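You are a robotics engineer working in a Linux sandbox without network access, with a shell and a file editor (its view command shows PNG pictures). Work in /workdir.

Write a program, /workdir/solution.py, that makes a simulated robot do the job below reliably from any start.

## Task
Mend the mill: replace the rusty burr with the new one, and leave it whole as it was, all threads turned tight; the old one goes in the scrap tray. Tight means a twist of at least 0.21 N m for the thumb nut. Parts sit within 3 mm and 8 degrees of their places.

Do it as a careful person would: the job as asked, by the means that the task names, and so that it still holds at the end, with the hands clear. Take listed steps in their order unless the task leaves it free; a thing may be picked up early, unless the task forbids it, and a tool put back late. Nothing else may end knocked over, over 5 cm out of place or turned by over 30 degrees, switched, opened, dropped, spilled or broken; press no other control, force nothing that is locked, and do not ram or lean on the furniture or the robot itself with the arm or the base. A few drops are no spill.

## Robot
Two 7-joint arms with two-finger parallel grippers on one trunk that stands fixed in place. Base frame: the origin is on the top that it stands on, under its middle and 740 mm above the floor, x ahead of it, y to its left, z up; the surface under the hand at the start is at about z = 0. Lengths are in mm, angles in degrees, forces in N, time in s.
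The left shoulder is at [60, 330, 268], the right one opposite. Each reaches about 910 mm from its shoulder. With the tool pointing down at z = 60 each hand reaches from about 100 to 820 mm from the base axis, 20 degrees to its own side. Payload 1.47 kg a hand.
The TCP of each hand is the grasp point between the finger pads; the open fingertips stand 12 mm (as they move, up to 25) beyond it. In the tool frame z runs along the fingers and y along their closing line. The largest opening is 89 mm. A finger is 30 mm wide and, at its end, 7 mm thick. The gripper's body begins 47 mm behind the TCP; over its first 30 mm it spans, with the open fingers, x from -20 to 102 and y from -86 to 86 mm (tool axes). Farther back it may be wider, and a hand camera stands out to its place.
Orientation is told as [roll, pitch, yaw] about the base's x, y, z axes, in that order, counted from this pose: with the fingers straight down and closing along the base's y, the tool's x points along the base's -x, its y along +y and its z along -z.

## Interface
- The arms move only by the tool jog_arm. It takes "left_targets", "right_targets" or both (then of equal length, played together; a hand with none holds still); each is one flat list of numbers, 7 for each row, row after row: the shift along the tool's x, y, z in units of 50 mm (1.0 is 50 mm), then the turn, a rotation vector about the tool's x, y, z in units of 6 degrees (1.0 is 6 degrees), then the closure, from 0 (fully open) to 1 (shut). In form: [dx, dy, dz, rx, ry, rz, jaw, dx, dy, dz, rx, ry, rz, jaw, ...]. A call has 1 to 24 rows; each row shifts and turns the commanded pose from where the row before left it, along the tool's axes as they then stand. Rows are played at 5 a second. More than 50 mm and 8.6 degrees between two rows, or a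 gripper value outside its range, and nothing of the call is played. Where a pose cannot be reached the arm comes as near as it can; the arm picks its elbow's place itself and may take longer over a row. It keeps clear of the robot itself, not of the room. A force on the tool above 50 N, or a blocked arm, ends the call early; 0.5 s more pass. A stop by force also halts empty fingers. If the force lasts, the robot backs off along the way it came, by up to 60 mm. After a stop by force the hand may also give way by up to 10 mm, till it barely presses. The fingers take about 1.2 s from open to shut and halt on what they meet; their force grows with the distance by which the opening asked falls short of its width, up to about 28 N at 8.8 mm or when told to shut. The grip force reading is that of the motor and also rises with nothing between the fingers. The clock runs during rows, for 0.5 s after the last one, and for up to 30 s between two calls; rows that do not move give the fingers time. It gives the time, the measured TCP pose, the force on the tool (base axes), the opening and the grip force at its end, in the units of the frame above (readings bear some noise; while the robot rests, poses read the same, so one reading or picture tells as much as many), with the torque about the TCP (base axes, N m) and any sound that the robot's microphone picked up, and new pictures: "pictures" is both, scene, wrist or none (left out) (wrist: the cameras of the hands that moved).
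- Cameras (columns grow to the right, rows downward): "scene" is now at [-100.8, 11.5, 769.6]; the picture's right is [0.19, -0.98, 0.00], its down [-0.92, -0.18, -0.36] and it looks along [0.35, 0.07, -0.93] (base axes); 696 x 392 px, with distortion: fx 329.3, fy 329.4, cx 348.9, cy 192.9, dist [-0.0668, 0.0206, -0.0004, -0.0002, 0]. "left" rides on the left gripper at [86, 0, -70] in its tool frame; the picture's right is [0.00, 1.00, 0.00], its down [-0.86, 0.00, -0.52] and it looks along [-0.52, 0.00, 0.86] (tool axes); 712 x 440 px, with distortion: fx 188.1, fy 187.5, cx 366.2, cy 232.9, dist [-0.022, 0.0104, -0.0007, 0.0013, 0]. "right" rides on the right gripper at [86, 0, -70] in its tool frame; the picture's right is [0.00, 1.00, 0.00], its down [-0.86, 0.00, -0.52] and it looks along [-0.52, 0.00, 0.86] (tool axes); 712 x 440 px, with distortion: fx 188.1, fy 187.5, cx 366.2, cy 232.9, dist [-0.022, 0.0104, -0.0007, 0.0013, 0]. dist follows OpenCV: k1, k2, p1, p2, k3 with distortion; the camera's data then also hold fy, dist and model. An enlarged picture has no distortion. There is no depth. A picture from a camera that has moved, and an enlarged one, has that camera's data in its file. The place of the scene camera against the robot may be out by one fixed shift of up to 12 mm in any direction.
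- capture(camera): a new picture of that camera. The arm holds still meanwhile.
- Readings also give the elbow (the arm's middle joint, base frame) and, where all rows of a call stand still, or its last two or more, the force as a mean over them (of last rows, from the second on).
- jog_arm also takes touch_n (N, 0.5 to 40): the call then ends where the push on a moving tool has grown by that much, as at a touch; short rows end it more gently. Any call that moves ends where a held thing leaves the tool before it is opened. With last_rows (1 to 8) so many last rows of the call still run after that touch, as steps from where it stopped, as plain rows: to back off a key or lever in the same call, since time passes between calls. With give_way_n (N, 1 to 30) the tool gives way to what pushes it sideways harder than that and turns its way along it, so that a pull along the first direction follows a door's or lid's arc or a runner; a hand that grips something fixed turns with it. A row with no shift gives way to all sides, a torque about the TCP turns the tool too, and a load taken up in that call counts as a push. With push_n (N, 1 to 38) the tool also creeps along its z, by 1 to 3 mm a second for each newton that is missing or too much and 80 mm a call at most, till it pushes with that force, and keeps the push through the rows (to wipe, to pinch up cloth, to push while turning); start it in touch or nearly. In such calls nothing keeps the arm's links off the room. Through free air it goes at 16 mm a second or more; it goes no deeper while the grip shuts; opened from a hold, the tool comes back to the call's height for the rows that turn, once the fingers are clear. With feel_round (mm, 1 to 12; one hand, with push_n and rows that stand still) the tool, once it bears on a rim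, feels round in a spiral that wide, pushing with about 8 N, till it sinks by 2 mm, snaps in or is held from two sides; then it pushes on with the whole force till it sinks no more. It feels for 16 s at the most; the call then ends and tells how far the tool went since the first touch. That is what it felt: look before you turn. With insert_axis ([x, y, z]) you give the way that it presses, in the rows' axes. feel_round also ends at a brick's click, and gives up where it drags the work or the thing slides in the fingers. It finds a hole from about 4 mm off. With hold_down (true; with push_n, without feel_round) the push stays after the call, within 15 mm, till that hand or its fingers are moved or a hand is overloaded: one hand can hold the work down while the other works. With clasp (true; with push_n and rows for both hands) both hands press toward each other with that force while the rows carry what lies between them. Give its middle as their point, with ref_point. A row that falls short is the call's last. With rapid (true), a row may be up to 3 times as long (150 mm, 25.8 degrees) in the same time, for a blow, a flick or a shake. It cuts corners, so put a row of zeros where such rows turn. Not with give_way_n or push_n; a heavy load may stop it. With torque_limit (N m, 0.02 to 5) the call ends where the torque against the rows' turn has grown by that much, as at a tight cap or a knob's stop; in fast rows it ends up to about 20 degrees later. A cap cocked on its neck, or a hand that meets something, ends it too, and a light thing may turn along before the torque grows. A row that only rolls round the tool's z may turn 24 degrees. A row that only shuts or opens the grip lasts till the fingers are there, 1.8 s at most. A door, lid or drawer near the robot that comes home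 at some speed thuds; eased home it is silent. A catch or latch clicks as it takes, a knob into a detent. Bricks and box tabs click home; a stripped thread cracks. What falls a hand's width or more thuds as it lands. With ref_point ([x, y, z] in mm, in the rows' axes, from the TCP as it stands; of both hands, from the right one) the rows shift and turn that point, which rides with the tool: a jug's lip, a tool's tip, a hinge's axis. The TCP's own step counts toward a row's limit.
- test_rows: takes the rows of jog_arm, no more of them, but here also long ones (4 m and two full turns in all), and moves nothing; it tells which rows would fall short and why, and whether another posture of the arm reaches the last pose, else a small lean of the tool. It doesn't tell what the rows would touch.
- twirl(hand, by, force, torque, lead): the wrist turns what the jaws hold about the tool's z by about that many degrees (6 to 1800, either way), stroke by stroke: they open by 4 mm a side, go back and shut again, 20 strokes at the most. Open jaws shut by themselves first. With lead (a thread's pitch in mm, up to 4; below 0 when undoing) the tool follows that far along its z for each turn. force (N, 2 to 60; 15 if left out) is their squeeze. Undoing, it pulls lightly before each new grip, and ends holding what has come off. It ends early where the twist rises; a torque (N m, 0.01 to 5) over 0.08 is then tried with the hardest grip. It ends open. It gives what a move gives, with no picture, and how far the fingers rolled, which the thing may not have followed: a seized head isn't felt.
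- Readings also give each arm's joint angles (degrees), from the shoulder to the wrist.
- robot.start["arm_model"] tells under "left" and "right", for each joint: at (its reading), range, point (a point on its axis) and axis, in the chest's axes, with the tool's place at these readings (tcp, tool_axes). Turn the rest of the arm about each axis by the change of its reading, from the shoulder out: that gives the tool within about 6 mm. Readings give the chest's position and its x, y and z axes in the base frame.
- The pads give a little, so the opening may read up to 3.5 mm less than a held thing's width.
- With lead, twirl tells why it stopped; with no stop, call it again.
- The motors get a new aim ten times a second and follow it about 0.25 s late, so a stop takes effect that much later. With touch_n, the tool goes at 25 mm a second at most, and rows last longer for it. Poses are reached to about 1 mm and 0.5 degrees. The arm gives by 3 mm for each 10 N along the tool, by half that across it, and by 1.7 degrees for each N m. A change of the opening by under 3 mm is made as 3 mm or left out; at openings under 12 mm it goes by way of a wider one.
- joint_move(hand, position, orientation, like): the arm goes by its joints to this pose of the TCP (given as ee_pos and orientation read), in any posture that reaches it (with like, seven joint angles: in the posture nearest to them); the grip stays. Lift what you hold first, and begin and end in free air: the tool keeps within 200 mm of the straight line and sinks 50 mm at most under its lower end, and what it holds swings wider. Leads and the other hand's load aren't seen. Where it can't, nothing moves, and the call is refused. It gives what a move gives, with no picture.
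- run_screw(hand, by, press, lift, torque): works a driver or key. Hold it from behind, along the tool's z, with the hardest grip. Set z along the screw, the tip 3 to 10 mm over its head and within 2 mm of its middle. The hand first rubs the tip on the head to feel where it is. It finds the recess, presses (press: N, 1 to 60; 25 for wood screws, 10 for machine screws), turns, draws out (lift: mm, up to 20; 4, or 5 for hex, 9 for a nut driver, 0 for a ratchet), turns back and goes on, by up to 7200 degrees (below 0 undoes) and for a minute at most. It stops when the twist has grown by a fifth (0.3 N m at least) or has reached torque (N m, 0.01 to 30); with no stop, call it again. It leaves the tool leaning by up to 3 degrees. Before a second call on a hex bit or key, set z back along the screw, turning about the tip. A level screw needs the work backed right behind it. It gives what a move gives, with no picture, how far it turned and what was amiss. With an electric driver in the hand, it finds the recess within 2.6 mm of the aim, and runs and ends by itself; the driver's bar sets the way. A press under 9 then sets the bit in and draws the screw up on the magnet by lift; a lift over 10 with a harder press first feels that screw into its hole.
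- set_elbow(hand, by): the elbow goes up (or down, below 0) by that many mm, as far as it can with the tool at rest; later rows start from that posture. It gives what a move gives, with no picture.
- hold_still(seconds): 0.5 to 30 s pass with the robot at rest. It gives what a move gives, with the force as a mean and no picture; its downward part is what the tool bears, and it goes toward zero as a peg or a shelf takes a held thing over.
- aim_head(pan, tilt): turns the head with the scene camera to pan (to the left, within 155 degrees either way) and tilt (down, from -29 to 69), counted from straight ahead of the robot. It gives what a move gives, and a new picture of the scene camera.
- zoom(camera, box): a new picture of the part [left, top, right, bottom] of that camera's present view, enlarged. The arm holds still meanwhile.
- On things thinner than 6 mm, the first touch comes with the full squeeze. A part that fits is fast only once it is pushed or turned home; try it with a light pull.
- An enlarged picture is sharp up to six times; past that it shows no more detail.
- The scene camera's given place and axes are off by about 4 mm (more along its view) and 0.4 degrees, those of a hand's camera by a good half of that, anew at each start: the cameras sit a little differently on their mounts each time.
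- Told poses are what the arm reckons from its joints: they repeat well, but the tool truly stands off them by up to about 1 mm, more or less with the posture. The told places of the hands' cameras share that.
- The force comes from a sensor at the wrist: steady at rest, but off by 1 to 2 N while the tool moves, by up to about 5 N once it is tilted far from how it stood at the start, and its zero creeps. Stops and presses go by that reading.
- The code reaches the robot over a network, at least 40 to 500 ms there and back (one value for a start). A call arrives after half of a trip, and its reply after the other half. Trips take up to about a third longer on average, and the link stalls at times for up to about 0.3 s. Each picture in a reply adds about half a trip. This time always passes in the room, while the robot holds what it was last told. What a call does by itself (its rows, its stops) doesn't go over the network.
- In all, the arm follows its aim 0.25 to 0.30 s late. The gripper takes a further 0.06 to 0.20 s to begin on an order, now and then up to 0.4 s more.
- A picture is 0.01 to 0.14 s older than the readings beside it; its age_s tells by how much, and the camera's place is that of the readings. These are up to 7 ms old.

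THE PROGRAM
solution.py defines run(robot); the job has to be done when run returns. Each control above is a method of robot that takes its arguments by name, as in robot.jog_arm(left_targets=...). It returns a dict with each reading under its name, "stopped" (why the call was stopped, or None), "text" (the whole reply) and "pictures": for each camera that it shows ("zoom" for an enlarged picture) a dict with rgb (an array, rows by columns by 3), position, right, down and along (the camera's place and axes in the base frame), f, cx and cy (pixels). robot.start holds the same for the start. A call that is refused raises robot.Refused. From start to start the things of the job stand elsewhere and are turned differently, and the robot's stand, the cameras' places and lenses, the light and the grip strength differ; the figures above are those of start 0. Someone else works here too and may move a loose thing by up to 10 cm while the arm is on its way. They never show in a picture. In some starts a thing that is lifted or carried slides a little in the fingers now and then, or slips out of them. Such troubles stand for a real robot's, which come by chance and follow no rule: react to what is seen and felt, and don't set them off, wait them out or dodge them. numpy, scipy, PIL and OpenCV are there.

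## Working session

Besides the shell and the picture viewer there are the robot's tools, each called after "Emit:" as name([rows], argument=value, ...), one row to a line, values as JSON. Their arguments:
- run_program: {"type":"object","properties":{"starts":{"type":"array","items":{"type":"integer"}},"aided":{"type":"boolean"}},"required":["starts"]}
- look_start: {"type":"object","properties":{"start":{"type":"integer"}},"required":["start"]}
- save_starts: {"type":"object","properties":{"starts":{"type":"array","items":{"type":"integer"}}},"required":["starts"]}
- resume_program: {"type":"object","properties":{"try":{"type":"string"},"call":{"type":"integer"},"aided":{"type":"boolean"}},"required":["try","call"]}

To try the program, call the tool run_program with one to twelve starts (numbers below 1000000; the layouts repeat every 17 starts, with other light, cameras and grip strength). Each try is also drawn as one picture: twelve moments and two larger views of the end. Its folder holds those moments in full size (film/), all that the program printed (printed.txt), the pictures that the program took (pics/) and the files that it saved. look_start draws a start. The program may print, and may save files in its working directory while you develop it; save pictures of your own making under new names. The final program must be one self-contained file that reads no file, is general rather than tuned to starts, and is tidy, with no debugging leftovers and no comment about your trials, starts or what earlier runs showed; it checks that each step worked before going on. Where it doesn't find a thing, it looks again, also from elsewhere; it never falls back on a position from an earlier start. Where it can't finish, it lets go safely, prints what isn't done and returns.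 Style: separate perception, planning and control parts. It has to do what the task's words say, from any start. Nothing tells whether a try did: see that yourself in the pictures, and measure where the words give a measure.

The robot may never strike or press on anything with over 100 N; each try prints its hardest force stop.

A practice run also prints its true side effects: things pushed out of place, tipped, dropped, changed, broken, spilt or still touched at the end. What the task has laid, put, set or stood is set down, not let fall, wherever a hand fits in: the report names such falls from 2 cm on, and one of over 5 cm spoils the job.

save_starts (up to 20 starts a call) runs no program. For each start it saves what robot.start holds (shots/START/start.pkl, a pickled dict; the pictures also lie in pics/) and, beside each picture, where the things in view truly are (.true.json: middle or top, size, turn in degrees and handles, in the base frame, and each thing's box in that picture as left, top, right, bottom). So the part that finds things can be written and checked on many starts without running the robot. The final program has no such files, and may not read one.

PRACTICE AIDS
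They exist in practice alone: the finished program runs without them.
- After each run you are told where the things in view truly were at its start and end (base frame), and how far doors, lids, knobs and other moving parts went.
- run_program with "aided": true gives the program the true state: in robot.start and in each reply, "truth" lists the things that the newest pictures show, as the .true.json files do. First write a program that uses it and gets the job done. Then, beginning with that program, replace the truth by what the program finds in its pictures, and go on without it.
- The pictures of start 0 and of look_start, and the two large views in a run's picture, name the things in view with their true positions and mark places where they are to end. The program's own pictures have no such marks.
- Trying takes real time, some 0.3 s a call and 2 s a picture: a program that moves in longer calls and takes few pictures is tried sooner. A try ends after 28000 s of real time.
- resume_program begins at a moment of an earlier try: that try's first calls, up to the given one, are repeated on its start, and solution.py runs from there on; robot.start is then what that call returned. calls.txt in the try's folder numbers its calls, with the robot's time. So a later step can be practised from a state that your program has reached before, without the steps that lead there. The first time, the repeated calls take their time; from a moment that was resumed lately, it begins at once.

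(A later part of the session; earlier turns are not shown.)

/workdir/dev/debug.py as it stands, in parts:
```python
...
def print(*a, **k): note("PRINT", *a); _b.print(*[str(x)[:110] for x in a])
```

```bash
cd /workdir && grep -n -E "BURR_SOLIDS|CRANK_SOLIDS|\bsize\b" solution.py | head -30; sed -n 1,330p solution.py
```

```text
180:BURR_SOLIDS = [drum((25.5, 0), (25.5, 4), (13, 24)), drum((11, 24), (11, 40))]
181:CRANK_SOLIDS = [drum((7.5, 15), (12, 24), (12, 35), (6, 41), x=88), drum((6, 5), (7.5, 15), x=88),
188:        CRANK: [Lie(CRANK_SOLIDS, turned(0, -82) @ turned(90 * side), 360, [(-9, 0, 24), (17, -40 * side, 5.5)])
193:        **{kind: [Lie([size * solid for solid in BURR_SOLIDS], turned(0, -111), 360, [(-25, 0, 22)])]
194:           for kind, size in ((OLD_BURR, 1), (NEW_BURR, 1.05))}}       # the new one shows by its edges, so a little larger
250:        self.size = np.array(np.shape(picture["rgb"])[1::-1])
265:        return np.all((pixels > border) & (pixels < self.size - 1 - border), axis=-1)
279:        half = self.size * np.clip(radius * self.pixels_per_mm(point) / self.size[1], 1 / 12, 0.5)
280:        middle = np.clip(self.project(point), half, self.size - half)
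610:    """Finds the places, at any height, where pictures from several sides all show a patch of a part's colour and size."""
"""Mends the hand mill: takes it apart, scraps the rusty burr, fits the new one and rebuilds the mill.

Lengths are in mm, angles in degrees, forces in N and torques in N m. The file has five parts: the
drawing of the mill, perception, planning, control, and the job that uses them.
"""
from collections import Counter
from copy import copy
from dataclasses import dataclass, field, replace
from functools import cache, cached_property, partial

import cv2
import numpy as np
from scipy import ndimage
from scipy.optimize import differential_evolution, least_squares
from scipy.sparse import coo_matrix, csgraph
from scipy.spatial import cKDTree
from scipy.spatial.transform import Rotation

HANDS = ("left", "right")
FINGERS_DOWN = np.diag([-1.0, 1.0, -1.0])


class Setback(Exception):
    """A step did not work out; it may be tried again after a fresh look."""


def wrap(angle, period=360.0):
    return (angle + period / 2) % period - period / 2


def unit(angle):
    return np.array([np.cos(np.radians(angle)), np.sin(np.radians(angle))])


def bearing(vector):
    return float(np.degrees(np.arctan2(vector[1], vector[0])))


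def distance(a, b):
    return float(np.linalg.norm(np.asarray(a)[:2] - np.asarray(b)[:2]))


def at_height(places, z):
    places = np.asarray(places, float)[..., :2]
    return np.concatenate([places, np.full((*places.shape[:-1], 1), z, float)], axis=-1)


def turned(yaw, pitch=0.0, roll=0.0):
    return Rotation.from_euler("xyz", [roll, pitch, yaw], degrees=True).as_matrix()


def tool_axes(yaw, pitch=0.0):
    """The tool's axes at a yaw; a pitch raises the side of the hand that carries the camera."""
    return turned(yaw, pitch) @ FINGERS_DOWN


# ----------------------------------------------------------------------------------------------------
# The drawing of the mill. Each part has its origin at its foot, on the spindle's axis, with x along
# the crank. An outline has one row per edge point: place, tangent, and the outward normal of the wall
# that has to face the camera for the point to show (zeros where it shows from all round).
# ----------------------------------------------------------------------------------------------------

def arc(radius, z, start=0.0, end=360.0, foot=False):
    count = int(np.clip(np.radians(end - start) * radius / 0.8, 2, 100))
    out = unit(start + (np.arange(count) + 0.5) * (end - start) / count).T
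    flat = np.zeros((count, 1))
    return np.hstack([radius * out, flat + z, -out[:, 1:], out[:, :1], flat, out * foot, flat])


def edge(a, b, z, out=(0.0, 0.0)):
    a, b = np.array(a, float), np.array(b, float)
    length = np.linalg.norm(b - a)
    count = int(np.clip(length / 0.9, 2, 36))
    shares = (np.arange(count) + 0.5) / count
    return np.array([[*(a + s * (b - a)), z, *((b - a) / length), 0, *out, 0] for s in shares])


def wall(a, b, low, high):
    """The silhouette of a wall that faces right on the way from a to b: its foot from the front, else its top."""
    out = unit(bearing(np.subtract(b, a)) - 90)
    return np.vstack([edge(a, b, low, out), edge(a, b, high, -out)])


def block(half, low, high):
    corners = [half * np.sqrt(2) * unit(45 + 90 * k) for k in range(5)]
    return np.vstack([wall(a, b, low, high) for a, b in zip(corners, corners[1:])])


def bar(start, end, half, low, high):
    return np.vstack([wall((start, -half), (end, -half), low, high), wall((end, half), (start, half), low, high)])


def rectangle(x, y, z, corner=10):
    return np.vstack([edge((corner - x, side * y), (x - corner, side * y), z) for side in (-1, 1)]
                     + [edge((side * x, corner - y), (side * x, y - corner), z) for side in (-1, 1)])


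def teeth(z, foot=False):
    rows = []
    for a in range(0, 360, 30):
        rows += [arc(19.0, z, a - 14, a - 1, foot), arc(17.2, z, a + 3.5, a + 11.5, foot)]
        if not foot:
            rows += [edge(19.0 * unit(a), 17.2 * unit(a + 3), z), edge(17.2 * unit(a + 12), 19.0 * unit(a + 15), z)]
    return np.vstack(rows)


def raised(outline, z):
    return outline + np.array([0, 0, z, 0, 0, 0, 0, 0, 0])


@dataclass(frozen=True, eq=False)
class Kind:
    name: str
    colour: str         # of the top face
    seat: float         # height of the foot in the whole mill
    top: float          # height of the top face at the bore
    width: float        # between the fingers
    tips: float         # height of the fingertips in the grip
    period: float       # turn after which the part looks the same; 0 for a round one
    discs: tuple        # (x, radius, height) of upright discs that cover it
    face: tuple         # radius and height of a ring on its top face, whose colour tells it from others
    outline: np.ndarray


BORE, MOUTH = 5.5, 6.45     # radii of the bore, and of its chamfer under the collar and the bush
BURR_OUTLINE = np.vstack([arc(11.0, 40), arc(BORE, 40)])
HOPPER_RIM = np.vstack([arc(49.95, 44), arc(46.85, 44)])
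CRANK_ARM = bar(16, 74, 6.8, 1, 4.9)

NUT = Kind("thumb nut", "brass", 110, 16, 28.4, 5, 0, ((0, 14.5, 16),), (9, 16),
           np.vstack([arc(14.4, 16), arc(3.2, 16), arc(14.4, 5, foot=True)]))
CRANK = Kind("crank", "black", 101, 9, 22, 2, 360, ((0, 16, 9), (26, 10, 9), (44, 10, 9), (62, 10, 9), (88, 14, 41)),
             (8, 9), np.vstack([block(11, 0, 9), CRANK_ARM]))
COLLAR = Kind("notched collar", "black", 91, 10, 38, 2, 30, ((0, 19, 10),), (11, 10),
              np.vstack([arc(BORE, 10), teeth(10), teeth(0, foot=True)]))
HOPPER = Kind("hopper", "brass", 44, 47, 22, 38, 180, ((0, 50, 47),), (48.4, 44),
              np.vstack([HOPPER_RIM, arc(BORE, 47), bar(14, 44, 7.3, 39.6, 42.5), bar(-44, -14, 7.3, 39.6, 42.5)]))
BUSH = Kind("bush", "brass", 66, 15, 18.8, 2, 0, ((0, 9.4, 15),), (7.5, 15),
            np.vstack([arc(9.4, 15), arc(BORE, 15), arc(9.4, 0, foot=True)]))
OLD_BURR = Kind("rusty burr", "rust", 26, 40, 22, 29, 0, ((0, 25.5, 40),), (8.2, 40), BURR_OUTLINE)
NEW_BURR = Kind("new burr", "steel", 26, 40, 22, 29, 0, ((0, 25.5, 40),), (8.2, 40), BURR_OUTLINE)


def drum(*rings, x=0.0):
    """The corners of a convex solid of revolution, from its rings' radii and heights."""
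    return np.vstack([at_height(radius * unit(np.arange(0, 360, 20)).T + (x, 0), z) for radius, z in rings])


def ball(radius):
    return drum(*(radius * unit(angle) for angle in range(-75, 76, 30)))


def box(xs, ys, zs):
    return np.array([(x, y, z) for x in xs for y in ys for z in zs], float)


class Lie:
    """A way in which a part may lie after a fall.

    The origin is on the table under the part's middle (the crank's: under its knob). On its side, its top points along -x.
    The holds are where the fingers grip it, closing along y and, if they can, along x: x, y and the width between them.
    A part that is adrift leans on something in no known way. It counts as a ball, and may hang so much lower than that.
    """

    def __init__(self, solids, axes, period, holds, adrift=0):
        solids = [solid @ axes.T for solid in solids]
        corners = np.vstack(solids)
        origin = (corners[:, 0].min() + corners[:, 0].max()) / 2, solids[0][:, 1].mean(), corners[:, 2].min()
        self.solids, self.period, self.holds = [solid - origin for solid in solids], period, holds
        self.tipped, self.adrift = axes[2, 2] < 0.5, adrift
        self.radius = np.linalg.norm((corners - origin)[:, :2], axis=1).max()
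        self.discs = ((0, self.radius + adrift, np.ptp(corners[:, 2])),)


ON_ITS_SIDE, UPSIDE_DOWN, PROPPED_UP = turned(0, -90), turned(0, 180), turned(0)
NUT_SOLIDS = [drum((14.4, 5), (14.4, 16)), drum((7.5, 0), (7.5, 5))]
COLLAR_SOLIDS = [drum((18.5, 0), (18.5, 10))]
BUSH_SOLIDS = [drum((9.4, 0), (9.4, 15))]
HOPPER_SOLID = drum((26, 0), (31, 5), (50, 44))
BURR_SOLIDS = [drum((25.5, 0), (25.5, 4), (13, 24)), drum((11, 24), (11, 40))]
CRANK_SOLIDS = [drum((7.5, 15), (12, 24), (12, 35), (6, 41), x=88), drum((6, 5), (7.5, 15), x=88),
                box((11, 97), (-6.8, 6.8), (0.5, 5)), box((-11, 11), (-11, 11), (0, 9))]
OVERTURNED = {NUT: Lie(NUT_SOLIDS, UPSIDE_DOWN, 0, [(-1, 0, 28.4), (0, 0, 28.4)]),
              COLLAR: Lie(COLLAR_SOLIDS, UPSIDE_DOWN, 0, [(1, 0, 38), (0, 0, 38)]),
              HOPPER: Lie([HOPPER_SOLID], UPSIDE_DOWN, 0, [(-6, 0, 70), (0, 0, 70)], adrift=45),
              BUSH: Lie(BUSH_SOLIDS, UPSIDE_DOWN, 0, [(-6, 0, 18.8), (0, 0, 18.8)])}
LIES = {NUT: [Lie(NUT_SOLIDS, ON_ITS_SIDE, 360, [(-9, 0, 28.4), (0, 0, 16)]), OVERTURNED[NUT]],
        CRANK: [Lie(CRANK_SOLIDS, turned(0, -82) @ turned(90 * side), 360, [(-9, 0, 24), (17, -40 * side, 5.5)])
                for side in (-1, 1)],
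        COLLAR: [Lie(COLLAR_SOLIDS, ON_ITS_SIDE, 180, [(-11, 0, 38), (0, 0, 10)]),
                 Lie(COLLAR_SOLIDS, PROPPED_UP, 0, [(0, 0, 38), (0, 0, 38)])],
        BUSH: [Lie(BUSH_SOLIDS, ON_ITS_SIDE, 180, [(-9, 0, 18.8), (0, 0, 15)])],
        **{kind: [Lie([size * solid for solid in BURR_SOLIDS], turned(0, -111), 360, [(-25, 0, 22)])]
           for kind, size in ((OLD_BURR, 1), (NEW_BURR, 1.05))}}       # the new one shows by its edges, so a little larger
ADRIFT = {kind: Lie([ball(radius)], PROPPED_UP, 0, [(0, 0, width)] * 2, adrift=hang)
          for kind, radius, width, hang in ((NUT, 13, 31, 12), (CRANK, 12, 26, 85), (COLLAR, 16, 38, 12),
                                            (BUSH, 10, 23, 10), (OLD_BURR, 21, 54, 20), (NEW_BURR, 21, 54, 20))}
LEVEL_HOPPER = Lie([ball(10)], PROPPED_UP, 180, [(0, 0, 10)], adrift=80)        # both are held by the wall
TILTED_HOPPER = Lie([ball(10)], PROPPED_UP, 180, [(0, 0, 34)], adrift=80)
OVERTURNED_NUT_OUTLINE = np.vstack([arc(14.4, 11), arc(7.5, 16), arc(4, 16), arc(14.4, 0, foot=True)])

MILL_OUTLINE = np.vstack([raised(HOPPER_RIM, HOPPER.seat), raised(arc(14.4, 16), NUT.seat)])
MILL_RADIUS = 62        # foot and spout
STUD_TOP = 123
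THREAD_PITCH = 1.0
THREAD_TURNS = 6
TRAY_SIZE, TRAY_FLOOR, TRAY_HEIGHT = (130, 100), 4, 26
TRAY_OUTLINE = rectangle(65, 50, TRAY_HEIGHT)
TRAY_RIM = rectangle(63, 48, TRAY_HEIGHT)
TRAY_INSIDE = rectangle(60, 45, TRAY_HEIGHT)


# ----------------------------------------------------------------------------------------------------
# Perception
# ----------------------------------------------------------------------------------------------------

class Grid:
    """Square cells in a level plane; the first index runs along x."""

    def __init__(self, low, high, step):
        self.low, self.step = np.asarray(low, float), step
        self.shape = tuple(int(n) + 1 for n in (np.asarray(high) - self.low) / step)

    def place(self, cell):
        return self.low + self.step * np.asarray(cell, float)

    def points(self, z):
        return at_height(self.place(np.moveaxis(np.indices(self.shape), 0, -1)), z)

    def disc(self, radius):
        return cv2.getStructuringElement(cv2.MORPH_ELLIPSE, (2 * round(radius / self.step) + 1,) * 2)

    def lookup(self, values, places):
        cells = np.rint((np.asarray(places)[..., :2] - self.low) / self.step).astype(int)
        cells = np.clip(cells, 0, np.array(self.shape) - 1)
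        return values[cells[..., 0], cells[..., 1]]


TABLE = Grid((-150, -750), (850, 750), 5)
WORK_AREA = Grid((20, -560), (600, 560), 20)


class Camera:
    def __init__(self, picture):
        self.eye = np.array(picture["position"], float)
        self.axes = np.array([picture[key] for key in ("right", "down", "along")], float)
        self.focal = np.array([picture["f"], picture.get("fy") or picture["f"]], float)
        self.centre = np.array([picture["cx"], picture["cy"]], float)
        self.dist = picture.get("dist")
        self.size = np.array(np.shape(picture["rgb"])[1::-1])

    def project(self, points):
        local = (np.asarray(points, float) - self.eye) @ self.axes.T
        flat = np.clip(local[..., :2] / np.maximum(local[..., 2:], 1e-3), -4, 4)
        if self.dist is not None:
            k1, k2, p1, p2, k3 = self.dist
            x, y = flat[..., 0], flat[..., 1]
            r2 = x * x + y * y
            gain = 1 + r2 * (k1 + r2 * (k2 + r2 * k3))
            flat = np.stack([x * gain + 2 * p1 * x * y + p2 * (r2 + 2 * x * x),
                             y * gain + 2 * p2 * x * y + p1 * (r2 + 2 * y * y)], -1)
        return flat * self.focal + self.centre

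    def shows(self, pixels, border=4):
        return np.all((pixels > border) & (pixels < self.size - 1 - border), axis=-1)

    def pixels_per_mm(self, point):
        return float(self.focal[0] / max((np.asarray(point) - self.eye) @ self.axes[2], 1.0))

    def extent(self):
        """The middle and half-sides of the part of the work area that is in view."""
        points = WORK_AREA.points(0).reshape(-1, 3)
        points = points[self.shows(self.project(points))]
        low, high = (points.min(0), points.max(0)) if len(points) else (np.zeros(3), np.zeros(3))
        return (low + high) / 2, (high - low)[:2] / 2 + WORK_AREA.step

    def box_round(self, point, radius):
        """The part of the picture, in its own proportions, that shows a ball round a point."""
        half = self.size * np.clip(radius * self.pixels_per_mm(point) / self.size[1], 1 / 12, 0.5)
        middle = np.clip(self.project(point), half, self.size - half)
        return [int(round(v)) for v in (*(middle - half), *(middle + half))]


class View(Camera):
    """A picture with the camera that took it. That may stand nearer or farther than told, by some doubt."""

    def __init__(self, picture):
        super().__init__(picture)
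        self.doubt = 0
        self.rgb = np.asarray(picture["rgb"], np.float32)[..., :3]

    def sample(self, image, pixels):
        pixels = np.asarray(pixels, np.float32)
        return cv2.remap(image, pixels, None, cv2.INTER_LINEAR, borderMode=cv2.BORDER_REPLICATE)

    def colours(self, points):
        """Brightness, warmth (red over blue) and redness (red over green) at these points, as logarithms."""
        pixels = self.project(points)
        rgb = self.sample(cv2.GaussianBlur(self.rgb, (0, 0), 1.0), pixels if pixels.ndim == 3 else pixels[None])
        r, g, b = np.moveaxis(np.log(rgb + 4), -1, 0)
        return np.stack([g, r - b, r - g], -1).reshape(np.shape(points)), self.shows(pixels)

    @cached_property
    def table_colour(self):
        """The commonest colour of the work area, which is that of the bare table under this light."""
        colours, shown = self.colours(Grid((90, -450), (420, 450), 6).points(0))
        if shown.sum() < 50:
            colours, shown = self.colours(Grid(self.eye[:2] - 300, self.eye[:2] + 300, 6).points(0))
        colours = colours[shown]
        beige = (colours[:, 0] > np.log(60)) & (colours[:, 1] > 0.12) & (colours[:, 1] < 0.8) & (colours[:, 2] > -0.08)
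        return np.median(colours[beige] if beige.any() else colours, axis=0)

    def has(self, name, points):
        """Tells which of these points show in a colour."""
        colours, shown = self.colours(points)
        return colour_matches(name, colours - self.table_colour) & shown

    def share_in(self, name, points):
        return float(self.has(name, points).mean())

    def likeness(self, shades, grid, z):
        """Grades from 0 to 1 how much a grid's cells show one of some shades, and not the table or a shadow on it."""
        colours, shown = self.colours(grid.points(z))
        bare = shown & colour_matches("table", colours - self.table_colour)
        table = np.median(colours[bare], axis=0) if bare.any() else self.table_colour
        light, warmth, redness = np.moveaxis(colours - table, -1, 0)
        tests = {"brass": [(warmth - redness - 0.15) / 0.2],
                 "black": [(-light - 0.9) / 0.7, (0.45 - warmth) / 0.2, (redness + 0.26) / 0.08],
                 "fluted": [patterned(light, grid), (light + 1.5) / 0.3,
                            (0.2 - np.abs(redness + 0.04)) / 0.06, (0.35 - warmth) / 0.1],
```

Emit:
run_program(starts=[205,206,207,208,209,210,211,212,213,214,215,216])

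```text
start 205: the program ran to its end; ended at 819 s after 503 calls; force stops 0; side effects: none; picture: runs/073_start205/film.png
truly, at the start (base frame, mm): new burr middle [146.0, 200.0, 20.0], turned -38.0 degrees; brass hopper middle [150.0, 62.0, 68.0], turned -135.0 degrees; notched collar middle [150.0, 62.0, 96.0], turned -135.0 degrees; mill crank middle [118.0, 30.0, 121.0], turned -135.0 degrees; thumb nut middle [150.0, 62.0, 118.0], turned -135.0 degrees; rusty burr middle [150.0, 62.0, 46.0], turned -135.0 degrees; scrap tray top [272.0, 233.0, 4.0], turned 127.0 degrees; leaflet middle [487.0, 76.0, 133.0], turned -116.0 degrees; scrap tray middle [272.0, 233.0, 13.0], turned 127.0 degrees
truly, at the end (base frame, mm): new burr middle [150.0, 62.0, 46.0], turned 157.0 degrees; brass bush middle [150.0, 62.0, 74.0], turned -137.0 degrees; brass hopper middle [151.0, 62.0, 68.0], turned -134.0 degrees; notched collar middle [150.0, 62.0, 96.0], turned -137.0 degrees; mill crank middle [118.0, 31.0, 121.0], turned -136.0 degrees; thumb nut middle [150.0, 62.0, 118.0], turned -83.0 degrees; rusty burr middle [274.0, 225.0, 24.0], turned -60.0 degrees; scrap tray top [272.0, 233.0, 4.0], turned 127.0 degrees; leaflet middle [487.0, 76.0, 133.0], turned -116.0 degrees; scrap tray middle [272.0, 233.0, 13.0], turned 127.0 degrees
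The mill is mended.

start 206: the program ran to its end; ended at 765 s after 447 calls; force stops 0; side effects: none; picture: runs/073_start206/film.png
truly, at the start (base frame, mm): new burr middle [268.0, 41.0, 20.0], turned 11.0 degrees; brass bush middle [212.0, -100.0, 74.0], turned -90.0 degrees; brass hopper middle [212.0, -100.0, 68.0], turned -90.0 degrees; notched collar middle [212.0, -100.0, 96.0], turned -90.0 degrees; mill crank middle [212.0, -145.0, 121.0], turned -90.0 degrees; thumb nut middle [212.0, -100.0, 118.0], turned -90.0 degrees; rusty burr middle [212.0, -100.0, 46.0], turned -90.0 degrees; scrap tray top [253.0, 323.0, 4.0], turned 141.0 degrees; leaflet middle [512.0, 31.0, 133.0], turned -75.0 degrees; scrap tray middle [253.0, 323.0, 13.0], turned 141.0 degrees
truly, at the end (base frame, mm): new burr middle [212.0, -100.0, 46.0], turned 42.0 degrees; brass hopper middle [212.0, -100.0, 68.0], turned -87.0 degrees; notched collar middle [212.0, -100.0, 96.0], turned -90.0 degrees; mill crank middle [211.0, -145.0, 121.0], turned -92.0 degrees; thumb nut middle [212.0, -100.0, 118.0], turned 109.0 degrees; rusty burr middle [260.0, 328.0, 24.0], turned -29.0 degrees; scrap tray top [254.0, 323.0, 4.0], turned 141.0 degrees; scrap tray middle [254.0, 323.0, 13.0], turned 141.0 degrees
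The mill is mended.

start 207: the program ran to its end; ended at 825 s after 457 calls; force stops 0; side effects: none; picture: runs/073_start207/film.png
truly, at the start (base frame, mm): new burr middle [479.0, 273.0, 20.0], turned 60.0 degrees; brass bush middle [150.0, 62.0, 74.0], turned -135.0 degrees; brass hopper middle [150.0, 62.0, 68.0], turned -135.0 degrees; notched collar middle [150.0, 62.0, 96.0], turned -135.0 degrees; mill crank middle [118.0, 30.0, 121.0], turned -135.0 degrees; thumb nut middle [150.0, 62.0, 118.0], turned -135.0 degrees; rusty burr middle [150.0, 62.0, 46.0], turned -135.0 degrees; scrap tray top [279.0, 200.0, 4.0], turned -46.0 degrees; leaflet middle [524.0, 65.0, 133.0], turned -141.0 degrees; scrap tray middle [279.0, 200.0, 13.0], turned -46.0 degrees
truly, at the end (base frame, mm): new burr middle [150.0, 62.0, 46.0], turned -46.0 degrees; brass bush middle [150.0, 62.0, 74.0], turned -140.0 degrees; brass hopper middle [150.0, 62.0, 68.0], turned -134.0 degrees; notched collar middle [150.0, 62.0, 96.0], turned -138.0 degrees; mill crank middle [117.0, 32.0, 121.0], turned -137.0 degrees; thumb nut middle [150.0, 62.0, 118.0], turned 6.0 degrees; rusty burr middle [284.0, 189.0, 24.0], turned -92.0 degrees; scrap tray top [279.0, 200.0, 4.0], turned -46.0 degrees; scrap tray middle [279.0, 200.0, 13.0], turned -46.0 degrees; leaflet middle [524.0, 65.0, 133.0], turned -141.0 degrees
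The mill is mended.

start 208: the program ran to its end; ended at 863 s after 514 calls; force stops 0; side effects: none; picture: runs/073_start208/film.png
truly, at the start (base frame, mm): new burr middle [203.0, 129.0, 20.0], turned 59.0 degrees; brass hopper middle [212.0, -200.0, 68.0], turned -90.0 degrees; notched collar middle [212.0, -200.0, 96.0], turned -90.0 degrees; mill crank middle [212.0, -245.0, 121.0], turned -90.0 degrees; thumb nut middle [212.0, -200.0, 118.0], turned -90.0 degrees; rusty burr middle [212.0, -200.0, 46.0], turned -90.0 degrees; scrap tray top [165.0, -3.0, 4.0], turned -155.0 degrees; leaflet middle [513.0, -75.0, 133.0], turned -83.0 degrees; scrap tray middle [165.0, -3.0, 13.0], turned -155.0 degrees
truly, at the end (base frame, mm): new burr middle [212.0, -200.0, 46.0], turned 7.0 degrees; brass hopper middle [212.0, -201.0, 68.0], turned -91.0 degrees; notched collar middle [212.0, -200.0, 96.0], turned -91.0 degrees; mill crank middle [210.0, -245.0, 121.0], turned -92.0 degrees; thumb nut middle [212.0, -200.0, 118.0], turned 99.0 degrees; rusty burr middle [175.0, 0.0, 24.0], turned -88.0 degrees; scrap tray top [165.0, -3.0, 4.0], turned -155.0 degrees; scrap tray middle [165.0, -3.0, 13.0], turned -155.0 degrees; leaflet middle [513.0, -75.0, 133.0], turned -83.0 degrees
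Setback: stopped in row 7 (right hand): the held thing left the tool; the commanded pose is now the measured one
Setback: the fingers are not round the bush
Setback: stopped in row 12 (right hand): the held thing left the tool; the commanded pose is now the measured one
Setback: stopped in row 20 (right hand): the held thing left the tool; the commanded pose is now the measured one
The mill is mended.

start 209: the program ran to its end; ended at 733 s after 467 calls; force stops 0; side effects: none; picture: runs/073_start209/film.png
truly, at the start (base frame, mm): new burr middle [215.0, -94.0, 20.0], turned 111.0 degrees; brass bush middle [212.0, -250.0, 74.0], turned -90.0 degrees; brass hopper middle [212.0, -250.0, 68.0], turned -90.0 degrees; notched collar middle [212.0, -250.0, 96.0], turned -90.0 degrees; mill crank middle [212.0, -295.0, 121.0], turned -90.0 degrees; thumb nut middle [212.0, -250.0, 118.0], turned -90.0 degrees; rusty burr middle [212.0, -250.0, 46.0], turned -90.0 degrees; scrap tray top [115.0, 166.0, 4.0], turned -3.0 degrees; leaflet middle [504.0, -85.0, 133.0], turned -94.0 degrees
truly, at the end (base frame, mm): new burr middle [212.0, -250.0, 46.0], turned 81.0 degrees; brass bush middle [212.0, -250.0, 74.0], turned -88.0 degrees; brass hopper middle [212.0, -250.0, 68.0], turned -90.0 degrees; notched collar middle [212.0, -250.0, 96.0], turned -90.0 degrees; mill crank middle [211.0, -295.0, 121.0], turned -92.0 degrees; thumb nut middle [212.0, -250.0, 118.0], turned 114.0 degrees; rusty burr middle [125.0, 172.0, 24.0], turned -148.0 degrees; scrap tray top [115.0, 166.0, 4.0], turned -3.0 degrees; scrap tray middle [115.0, 166.0, 13.0], turned -3.0 degrees
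The mill is mended.

start 210: the program ran to its end; ended at 868 s after 501 calls; force stops 0; side effects: none; picture: runs/073_start210/film.png
truly, at the start (base frame, mm): new burr middle [163.0, -8.0, 20.0], turned -109.0 degrees; brass hopper middle [262.0, -200.0, 68.0], turned -90.0 degrees; notched collar middle [262.0, -200.0, 96.0], turned -90.0 degrees; mill crank middle [262.0, -245.0, 121.0], turned -90.0 degrees; thumb nut middle [262.0, -200.0, 118.0], turned -90.0 degrees; rusty burr middle [262.0, -200.0, 46.0], turned -90.0 degrees; scrap tray top [238.0, 202.0, 4.0], turned -80.0 degrees; leaflet middle [523.0, 43.0, 133.0], turned -71.0 degrees
truly, at the end (base frame, mm): new burr middle [263.0, -200.0, 46.0], turned -82.0 degrees; brass hopper middle [262.0, -200.0, 68.0], turned -90.0 degrees; notched collar middle [262.0, -200.0, 96.0], turned -90.0 degrees; mill crank middle [261.0, -245.0, 121.0], turned -92.0 degrees; thumb nut middle [262.0, -200.0, 118.0], turned -98.0 degrees; rusty burr middle [239.0, 199.0, 24.0], turned -59.0 degrees; scrap tray top [238.0, 202.0, 4.0], turned -80.0 degrees; scrap tray middle [238.0, 202.0, 13.0], turned -80.0 degrees; leaflet middle [523.0, 43.0, 133.0], turned -71.0 degrees
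Setback: stopped in row 9 (right hand): the held thing left the tool; the commanded pose is now the measured one
Setback: stopped in row 14 (right hand): the held thing left the tool; the commanded pose is now the measured one
Setback: stopped in row 20 (right hand): the held thing left the tool; the commanded pose is now the measured one
The mill is mended.

start 211: the program ran to its end; ended at 695 s after 429 calls; force stops 0; side effects: none; picture: runs/073_start211/film.png
truly, at the start (base frame, mm): new burr middle [223.0, -23.0, 20.0], turned -86.0 degrees; brass bush middle [262.0, -200.0, 74.0], turned -90.0 degrees; brass hopper middle [262.0, -200.0, 68.0], turned -90.0 degrees; notched collar middle [262.0, -200.0, 96.0], turned -90.0 degrees; mill crank middle [262.0, -245.0, 121.0], turned -90.0 degrees; thumb nut middle [262.0, -200.0, 118.0], turned -90.0 degrees; rusty burr middle [262.0, -200.0, 46.0], turned -90.0 degrees; scrap tray top [159.0, 150.0, 4.0], turned -92.0 degrees; leaflet middle [561.0, -136.0, 133.0], turned -108.0 degrees
truly, at the end (base frame, mm): new burr middle [262.0, -200.0, 46.0], turned -117.0 degrees; brass bush middle [262.0, -200.0, 74.0], turned -84.0 degrees; brass hopper middle [263.0, -200.0, 68.0], turned -90.0 degrees; notched collar middle [262.0, -200.0, 96.0], turned -93.0 degrees; mill crank middle [261.0, -245.0, 121.0], turned -92.0 degrees; thumb nut middle [262.0, -200.0, 118.0], turned 110.0 degrees; rusty burr middle [161.0, 152.0, 24.0], turned -29.0 degrees; scrap tray top [159.0, 150.0, 4.0], turned -92.0 degrees; scrap tray middle [159.0, 150.0, 13.0], turned -92.0 degrees
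The mill is mended.

start 212: the program ran to its end; ended at 948 s after 537 calls; force stops 0; side effects: none; picture: runs/073_start212/film.png
truly, at the start (base frame, mm): new burr middle [266.0, 41.0, 20.0], turned -126.0 degrees; brass bush middle [150.0, 62.0, 74.0], turned -135.0 degrees; brass hopper middle [150.0, 62.0, 68.0], turned -135.0 degrees; notched collar middle [150.0, 62.0, 96.0], turned -135.0 degrees; mill crank middle [118.0, 30.0, 121.0], turned -135.0 degrees; thumb nut middle [150.0, 62.0, 118.0], turned -135.0 degrees; rusty burr middle [150.0, 62.0, 46.0], turned -135.0 degrees; scrap tray top [227.0, 261.0, 4.0], turned 108.0 degrees; leaflet middle [451.0, -32.0, 133.0], turned -124.0 degrees; scrap tray middle [227.0, 261.0, 13.0], turned 108.0 degrees
truly, at the end (base frame, mm): new burr middle [150.0, 62.0, 46.0], turned -142.0 degrees; brass hopper middle [150.0, 62.0, 68.0], turned -136.0 degrees; notched collar middle [150.0, 62.0, 96.0], turned -138.0 degrees; mill crank middle [117.0, 32.0, 121.0], turned -137.0 degrees; thumb nut middle [150.0, 62.0, 118.0], turned -82.0 degrees; rusty burr middle [229.0, 259.0, 24.0], turned -60.0 degrees; scrap tray top [227.0, 261.0, 4.0], turned 108.0 degrees; scrap tray middle [227.0, 261.0, 13.0], turned 108.0 degrees; leaflet middle [451.0, -32.0, 133.0], turned -124.0 degrees
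Setback: the fingers are not round the crank
Setback: the camera does not show the crank
The mill is mended.

start 213: the program ran to its end; ended at 754 s after 468 calls; force stops 0; side effects: none; picture: runs/073_start213/film.png
truly, at the start (base frame, mm): new burr middle [249.0, 35.0, 20.0], turned 65.0 degrees; brass bush middle [212.0, -300.0, 74.0], turned -90.0 degrees; brass hopper middle [212.0, -300.0, 68.0], turned -90.0 degrees; notched collar middle [212.0, -300.0, 96.0], turned -90.0 degrees; mill crank middle [212.0, -345.0, 121.0], turned -90.0 degrees; thumb nut middle [212.0, -300.0, 118.0], turned -90.0 degrees; rusty burr middle [212.0, -300.0, 46.0], turned -90.0 degrees; scrap tray top [135.0, -113.0, 4.0], turned 147.0 degrees; leaflet middle [493.0, -260.0, 133.0], turned -100.0 degrees
truly, at the end (base frame, mm): new burr middle [212.0, -301.0, 46.0], turned 5.0 degrees; brass bush middle [212.0, -301.0, 74.0], turned -90.0 degrees; brass hopper middle [212.0, -300.0, 68.0], turned -90.0 degrees; notched collar middle [212.0, -300.0, 96.0], turned -92.0 degrees; mill crank middle [211.0, -345.0, 121.0], turned -92.0 degrees; thumb nut middle [212.0, -300.0, 118.0], turned 98.0 degrees; rusty burr middle [135.0, -114.0, 24.0], turned -30.0 degrees; scrap tray top [135.0, -113.0, 4.0], turned 147.0 degrees; scrap tray middle [135.0, -113.0, 13.0], turned 147.0 degrees
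The mill is mended.

start 214: the program ran to its end; ended at 825 s after 434 calls; force stops 0; side effects: none; picture: runs/073_start214/film.png
truly, at the start (base frame, mm): new burr middle [278.0, -192.0, 20.0], turned -179.0 degrees; brass bush middle [262.0, -350.0, 74.0], turned -90.0 degrees; brass hopper middle [262.0, -350.0, 68.0], turned -90.0 degrees; notched collar middle [262.0, -350.0, 96.0], turned -90.0 degrees; mill crank middle [262.0, -395.0, 121.0], turned -90.0 degrees; thumb nut middle [262.0, -350.0, 118.0], turned -90.0 degrees; rusty burr middle [262.0, -350.0, 46.0], turned -90.0 degrees; scrap tray top [160.0, 25.0, 4.0], turned -179.0 degrees; leaflet middle [529.0, -116.0, 133.0], turned -102.0 degrees
truly, at the end (base frame, mm): new burr middle [262.0, -350.0, 46.0], turned 157.0 degrees; brass hopper middle [262.0, -350.0, 68.0], turned -90.0 degrees; notched collar middle [262.0, -350.0, 96.0], turned -92.0 degrees; mill crank middle [261.0, -395.0, 121.0], turned -92.0 degrees; thumb nut middle [262.0, -350.0, 118.0], turned 115.0 degrees; rusty burr middle [164.0, 25.0, 24.0], turned -60.0 degrees; scrap tray top [160.0, 25.0, 4.0], turned -179.0 degrees; scrap tray middle [160.0, 25.0, 13.0], turned -179.0 degrees
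The mill is mended.

start 215: the program ran to its end; ended at 767 s after 482 calls; force stops 0; side effects: none; picture: runs/073_start215/film.png
truly, at the start (base frame, mm): new burr middle [269.0, 389.0, 20.0], turned 144.0 degrees; brass hopper middle [150.0, 62.0, 68.0], turned -135.0 degrees; notched collar middle [150.0, 62.0, 96.0], turned -135.0 degrees; mill crank middle [118.0, 30.0, 121.0], turned -135.0 degrees; thumb nut middle [150.0, 62.0, 118.0], turned -135.0 degrees; rusty burr middle [150.0, 62.0, 46.0], turned -135.0 degrees; scrap tray top [250.0, 183.0, 4.0], turned -55.0 degrees; leaflet middle [500.0, 63.0, 133.0], turned -125.0 degrees; scrap tray middle [250.0, 183.0, 13.0], turned -55.0 degrees
truly, at the end (base frame, mm): new burr middle [150.0, 62.0, 46.0], turned 160.0 degrees; brass bush middle [150.0, 62.0, 74.0], turned -143.0 degrees; brass hopper middle [150.0, 62.0, 68.0], turned -134.0 degrees; notched collar middle [150.0, 62.0, 96.0], turned -137.0 degrees; mill crank middle [118.0, 31.0, 121.0], turned -137.0 degrees; thumb nut middle [150.0, 62.0, 118.0], turned -83.0 degrees; rusty burr middle [254.0, 184.0, 24.0], turned -97.0 degrees; scrap tray top [250.0, 183.0, 4.0], turned -55.0 degrees; scrap tray middle [250.0, 183.0, 13.0], turned -55.0 degrees; leaflet middle [500.0, 63.0, 133.0], turned -125.0 degrees
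The mill is mended.

start 216: the program ran to its end; ended at 864 s after 457 calls; force stops 0; side effects: none; picture: runs/073_start216/film.png
truly, at the start (base frame, mm): new burr middle [200.0, -107.0, 20.0], turned 157.0 degrees; brass bush middle [262.0, -250.0, 74.0], turned -90.0 degrees; brass hopper middle [262.0, -250.0, 68.0], turned -90.0 degrees; notched collar middle [262.0, -250.0, 96.0], turned -90.0 degrees; mill crank middle [262.0, -295.0, 121.0], turned -90.0 degrees; thumb nut middle [262.0, -250.0, 118.0], turned -90.0 degrees; rusty burr middle [262.0, -250.0, 46.0], turned -90.0 degrees; scrap tray top [209.0, 107.0, 4.0], turned -62.0 degrees; leaflet middle [597.0, -162.0, 133.0], turned -91.0 degrees; scrap tray middle [209.0, 107.0, 13.0], turned -62.0 degrees
truly, at the end (base frame, mm): new burr middle [262.0, -250.0, 46.0], turned 61.0 degrees; brass bush middle [262.0, -250.0, 74.0], turned -85.0 degrees; brass hopper middle [262.0, -250.0, 68.0], turned -90.0 degrees; notched collar middle [262.0, -250.0, 96.0], turned -91.0 degrees; mill crank middle [261.0, -295.0, 121.0], turned -91.0 degrees; thumb nut middle [262.0, -250.0, 118.0], turned 108.0 degrees; rusty burr middle [215.0, 109.0, 24.0], turned -58.0 degrees; scrap tray top [209.0, 107.0, 4.0], turned -62.0 degrees; scrap tray middle [209.0, 107.0, 13.0], turned -62.0 degrees
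Setback: the fingers are not round the new burr
The mill is mended.
```

```bash
cd /workdir && ls runs/073_start208 runs/073_start208/film | head -40; tail -30 runs/073_start208/calls.txt | cut -c1-260; grep -n "def tighten" -A75 src/f_job.py
```

```text
runs/073_start208:
calls.txt
film
film.png
pics
printed.txt
solution.py

runs/073_start208/film:
00_0s.png
01_39s.png
02_77s.png
03_101s.png
04_145s.png
05_205s.png
06_284s.png
07_395s.png
08_542s.png
09_636s.png
10_744s.png
11_863s.png
485 822.7 s jog_arm
486 823.6 s jog_arm
487 825.1 s jog_arm
488 831.4 s jog_arm
489 832.9 s jog_arm
490 834.0 s jog_arm
491 835.4 s joint_move
492 836.7 s joint_move
493 837.2 s test_rows
494 839.1 s jog_arm
495 841.0 s jog_arm
496 842.3 s hold_still
497 842.4 s zoom
498 844.4 s jog_arm
499 845.5 s hold_still
500 845.7 s zoom
501 847.5 s jog_arm
502 848.7 s hold_still
503 848.9 s zoom
504 851.2 s joint_move
505 852.5 s jog_arm
506 853.1 s test_rows
507 856.0 s jog_arm
508 857.5 s joint_move
509 858.6 s hold_still
510 858.8 s zoom
511 860.6 s hold_still
512 860.7 s zoom
513 861.3 s test_rows
514 863.2 s jog_arm
```

View /workdir/runs/073_start208/film.png

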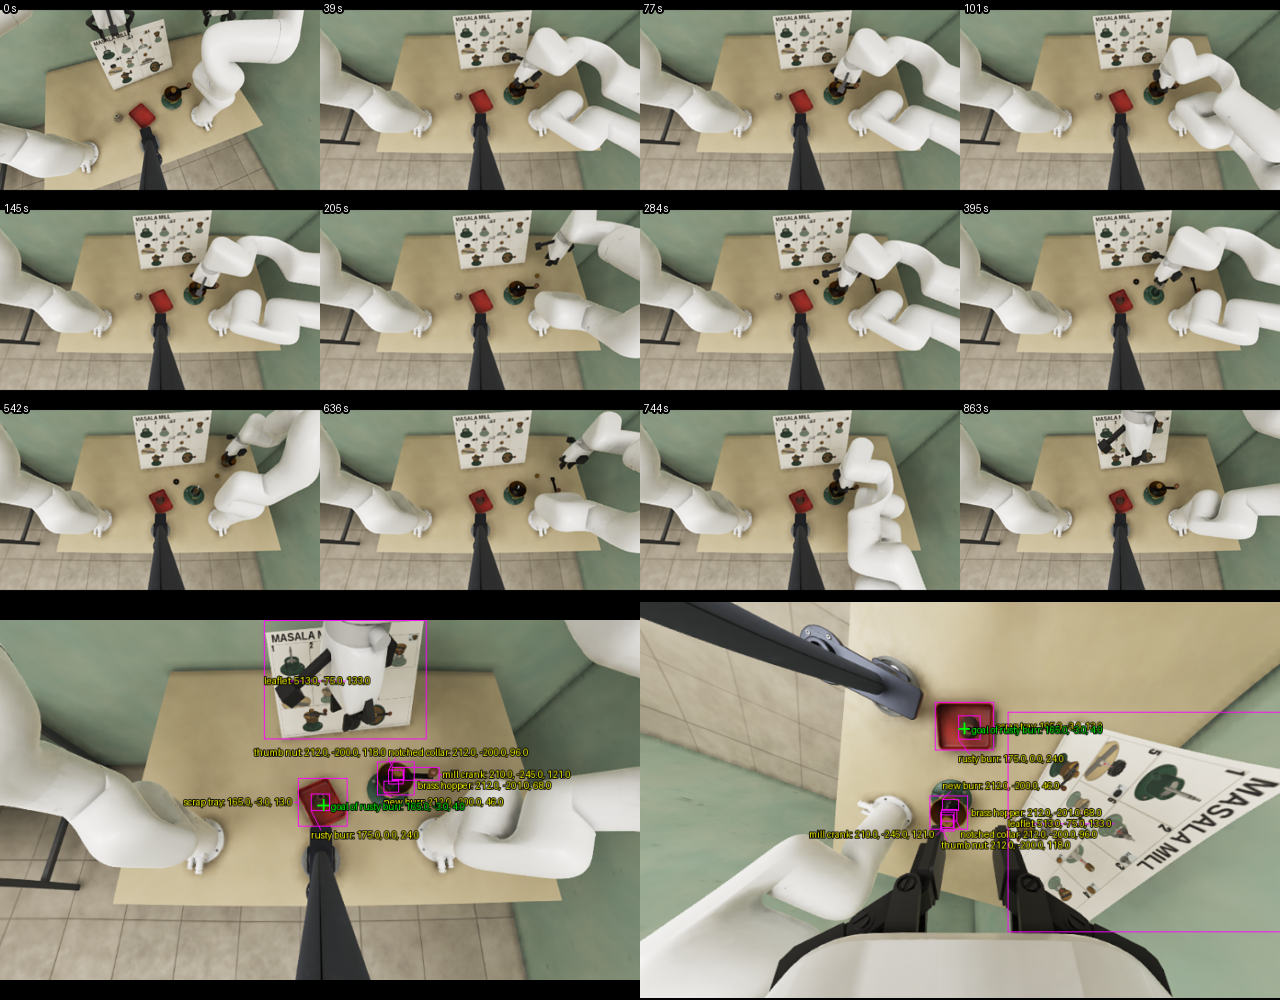

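```bash
cd /workdir && grep -n -i "torque\|TIGHT" solution.py | head -40; ls runs/073_start206/pics | tail -12
```

```text
3:Lengths are in mm, angles in degrees, forces in N and torques in N m. The file has five parts: the
1079:    """The cheapest ways from a stance through a polar lattice. Tight places make a stretch count for more.
1110:        """A path to a stance over a goal, or as near as the lattice goes; None if it is tighter than at its ends."""
1336:TIGHT = 0.3             # well over the twist that is asked for
1352:                      ("screw the thumb nut tight", self.fasten), ("check the tray", self.check_tray)]
1865:        """Grips the nut at a yaw and turns it clockwise, following its thread. Tells whether it came up tight."""
1872:        tight = arm.roll(angle, sink=sink + press, **how)
1875:        return tight
1895:                              turn=6 if left < high - low + 120 else 24, torque_limit=TIGHT):
1898:            raise Setback("the thumb nut does not come up tight")
1900:            self.twist_nut((low + high) / 2 + 30, 60, turn=3, torque_limit=HARDEST_TWIST)
1934:            raise Setback("the thumb nut came up tight before it was down")
396_zoom.json
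396_zoom.png
481_zoom.json
481_zoom.png
484_zoom.json
484_zoom.png
487_zoom.json
487_zoom.png
495_zoom.json
495_zoom.png
497_zoom.json
497_zoom.png
```

```bash
cd /workdir && python3 - <<'E'
from PIL import Image, ImageDraw
import glob
ims=[]
for s in range(205,217):
    f=sorted(glob.glob(f'runs/073_start{s}/film/11_*.png'))[0]
    im=Image.open(f).convert('RGB')
    w,h=im.size
    im=im.crop((int(w*.17),int(h*.1),int(w*.88),int(h*.85)))
    im=im.resize((500,int(500*im.size[1]/im.size[0])),Image.LANCZOS)
    ImageDraw.Draw(im).text((4,4),str(s),fill=(255,0,0))
    ims.append(im)
W,H=ims[0].size
o=Image.new('RGB',(3*W,4*H))
for i,im in enumerate(ims): o.paste(im,((i%3)*W,(i//3)*H))
o.save('/tmp/ends.png'); print(o.size,(w,h))
E
```

```text
(1500, 1316) (640, 400)
```

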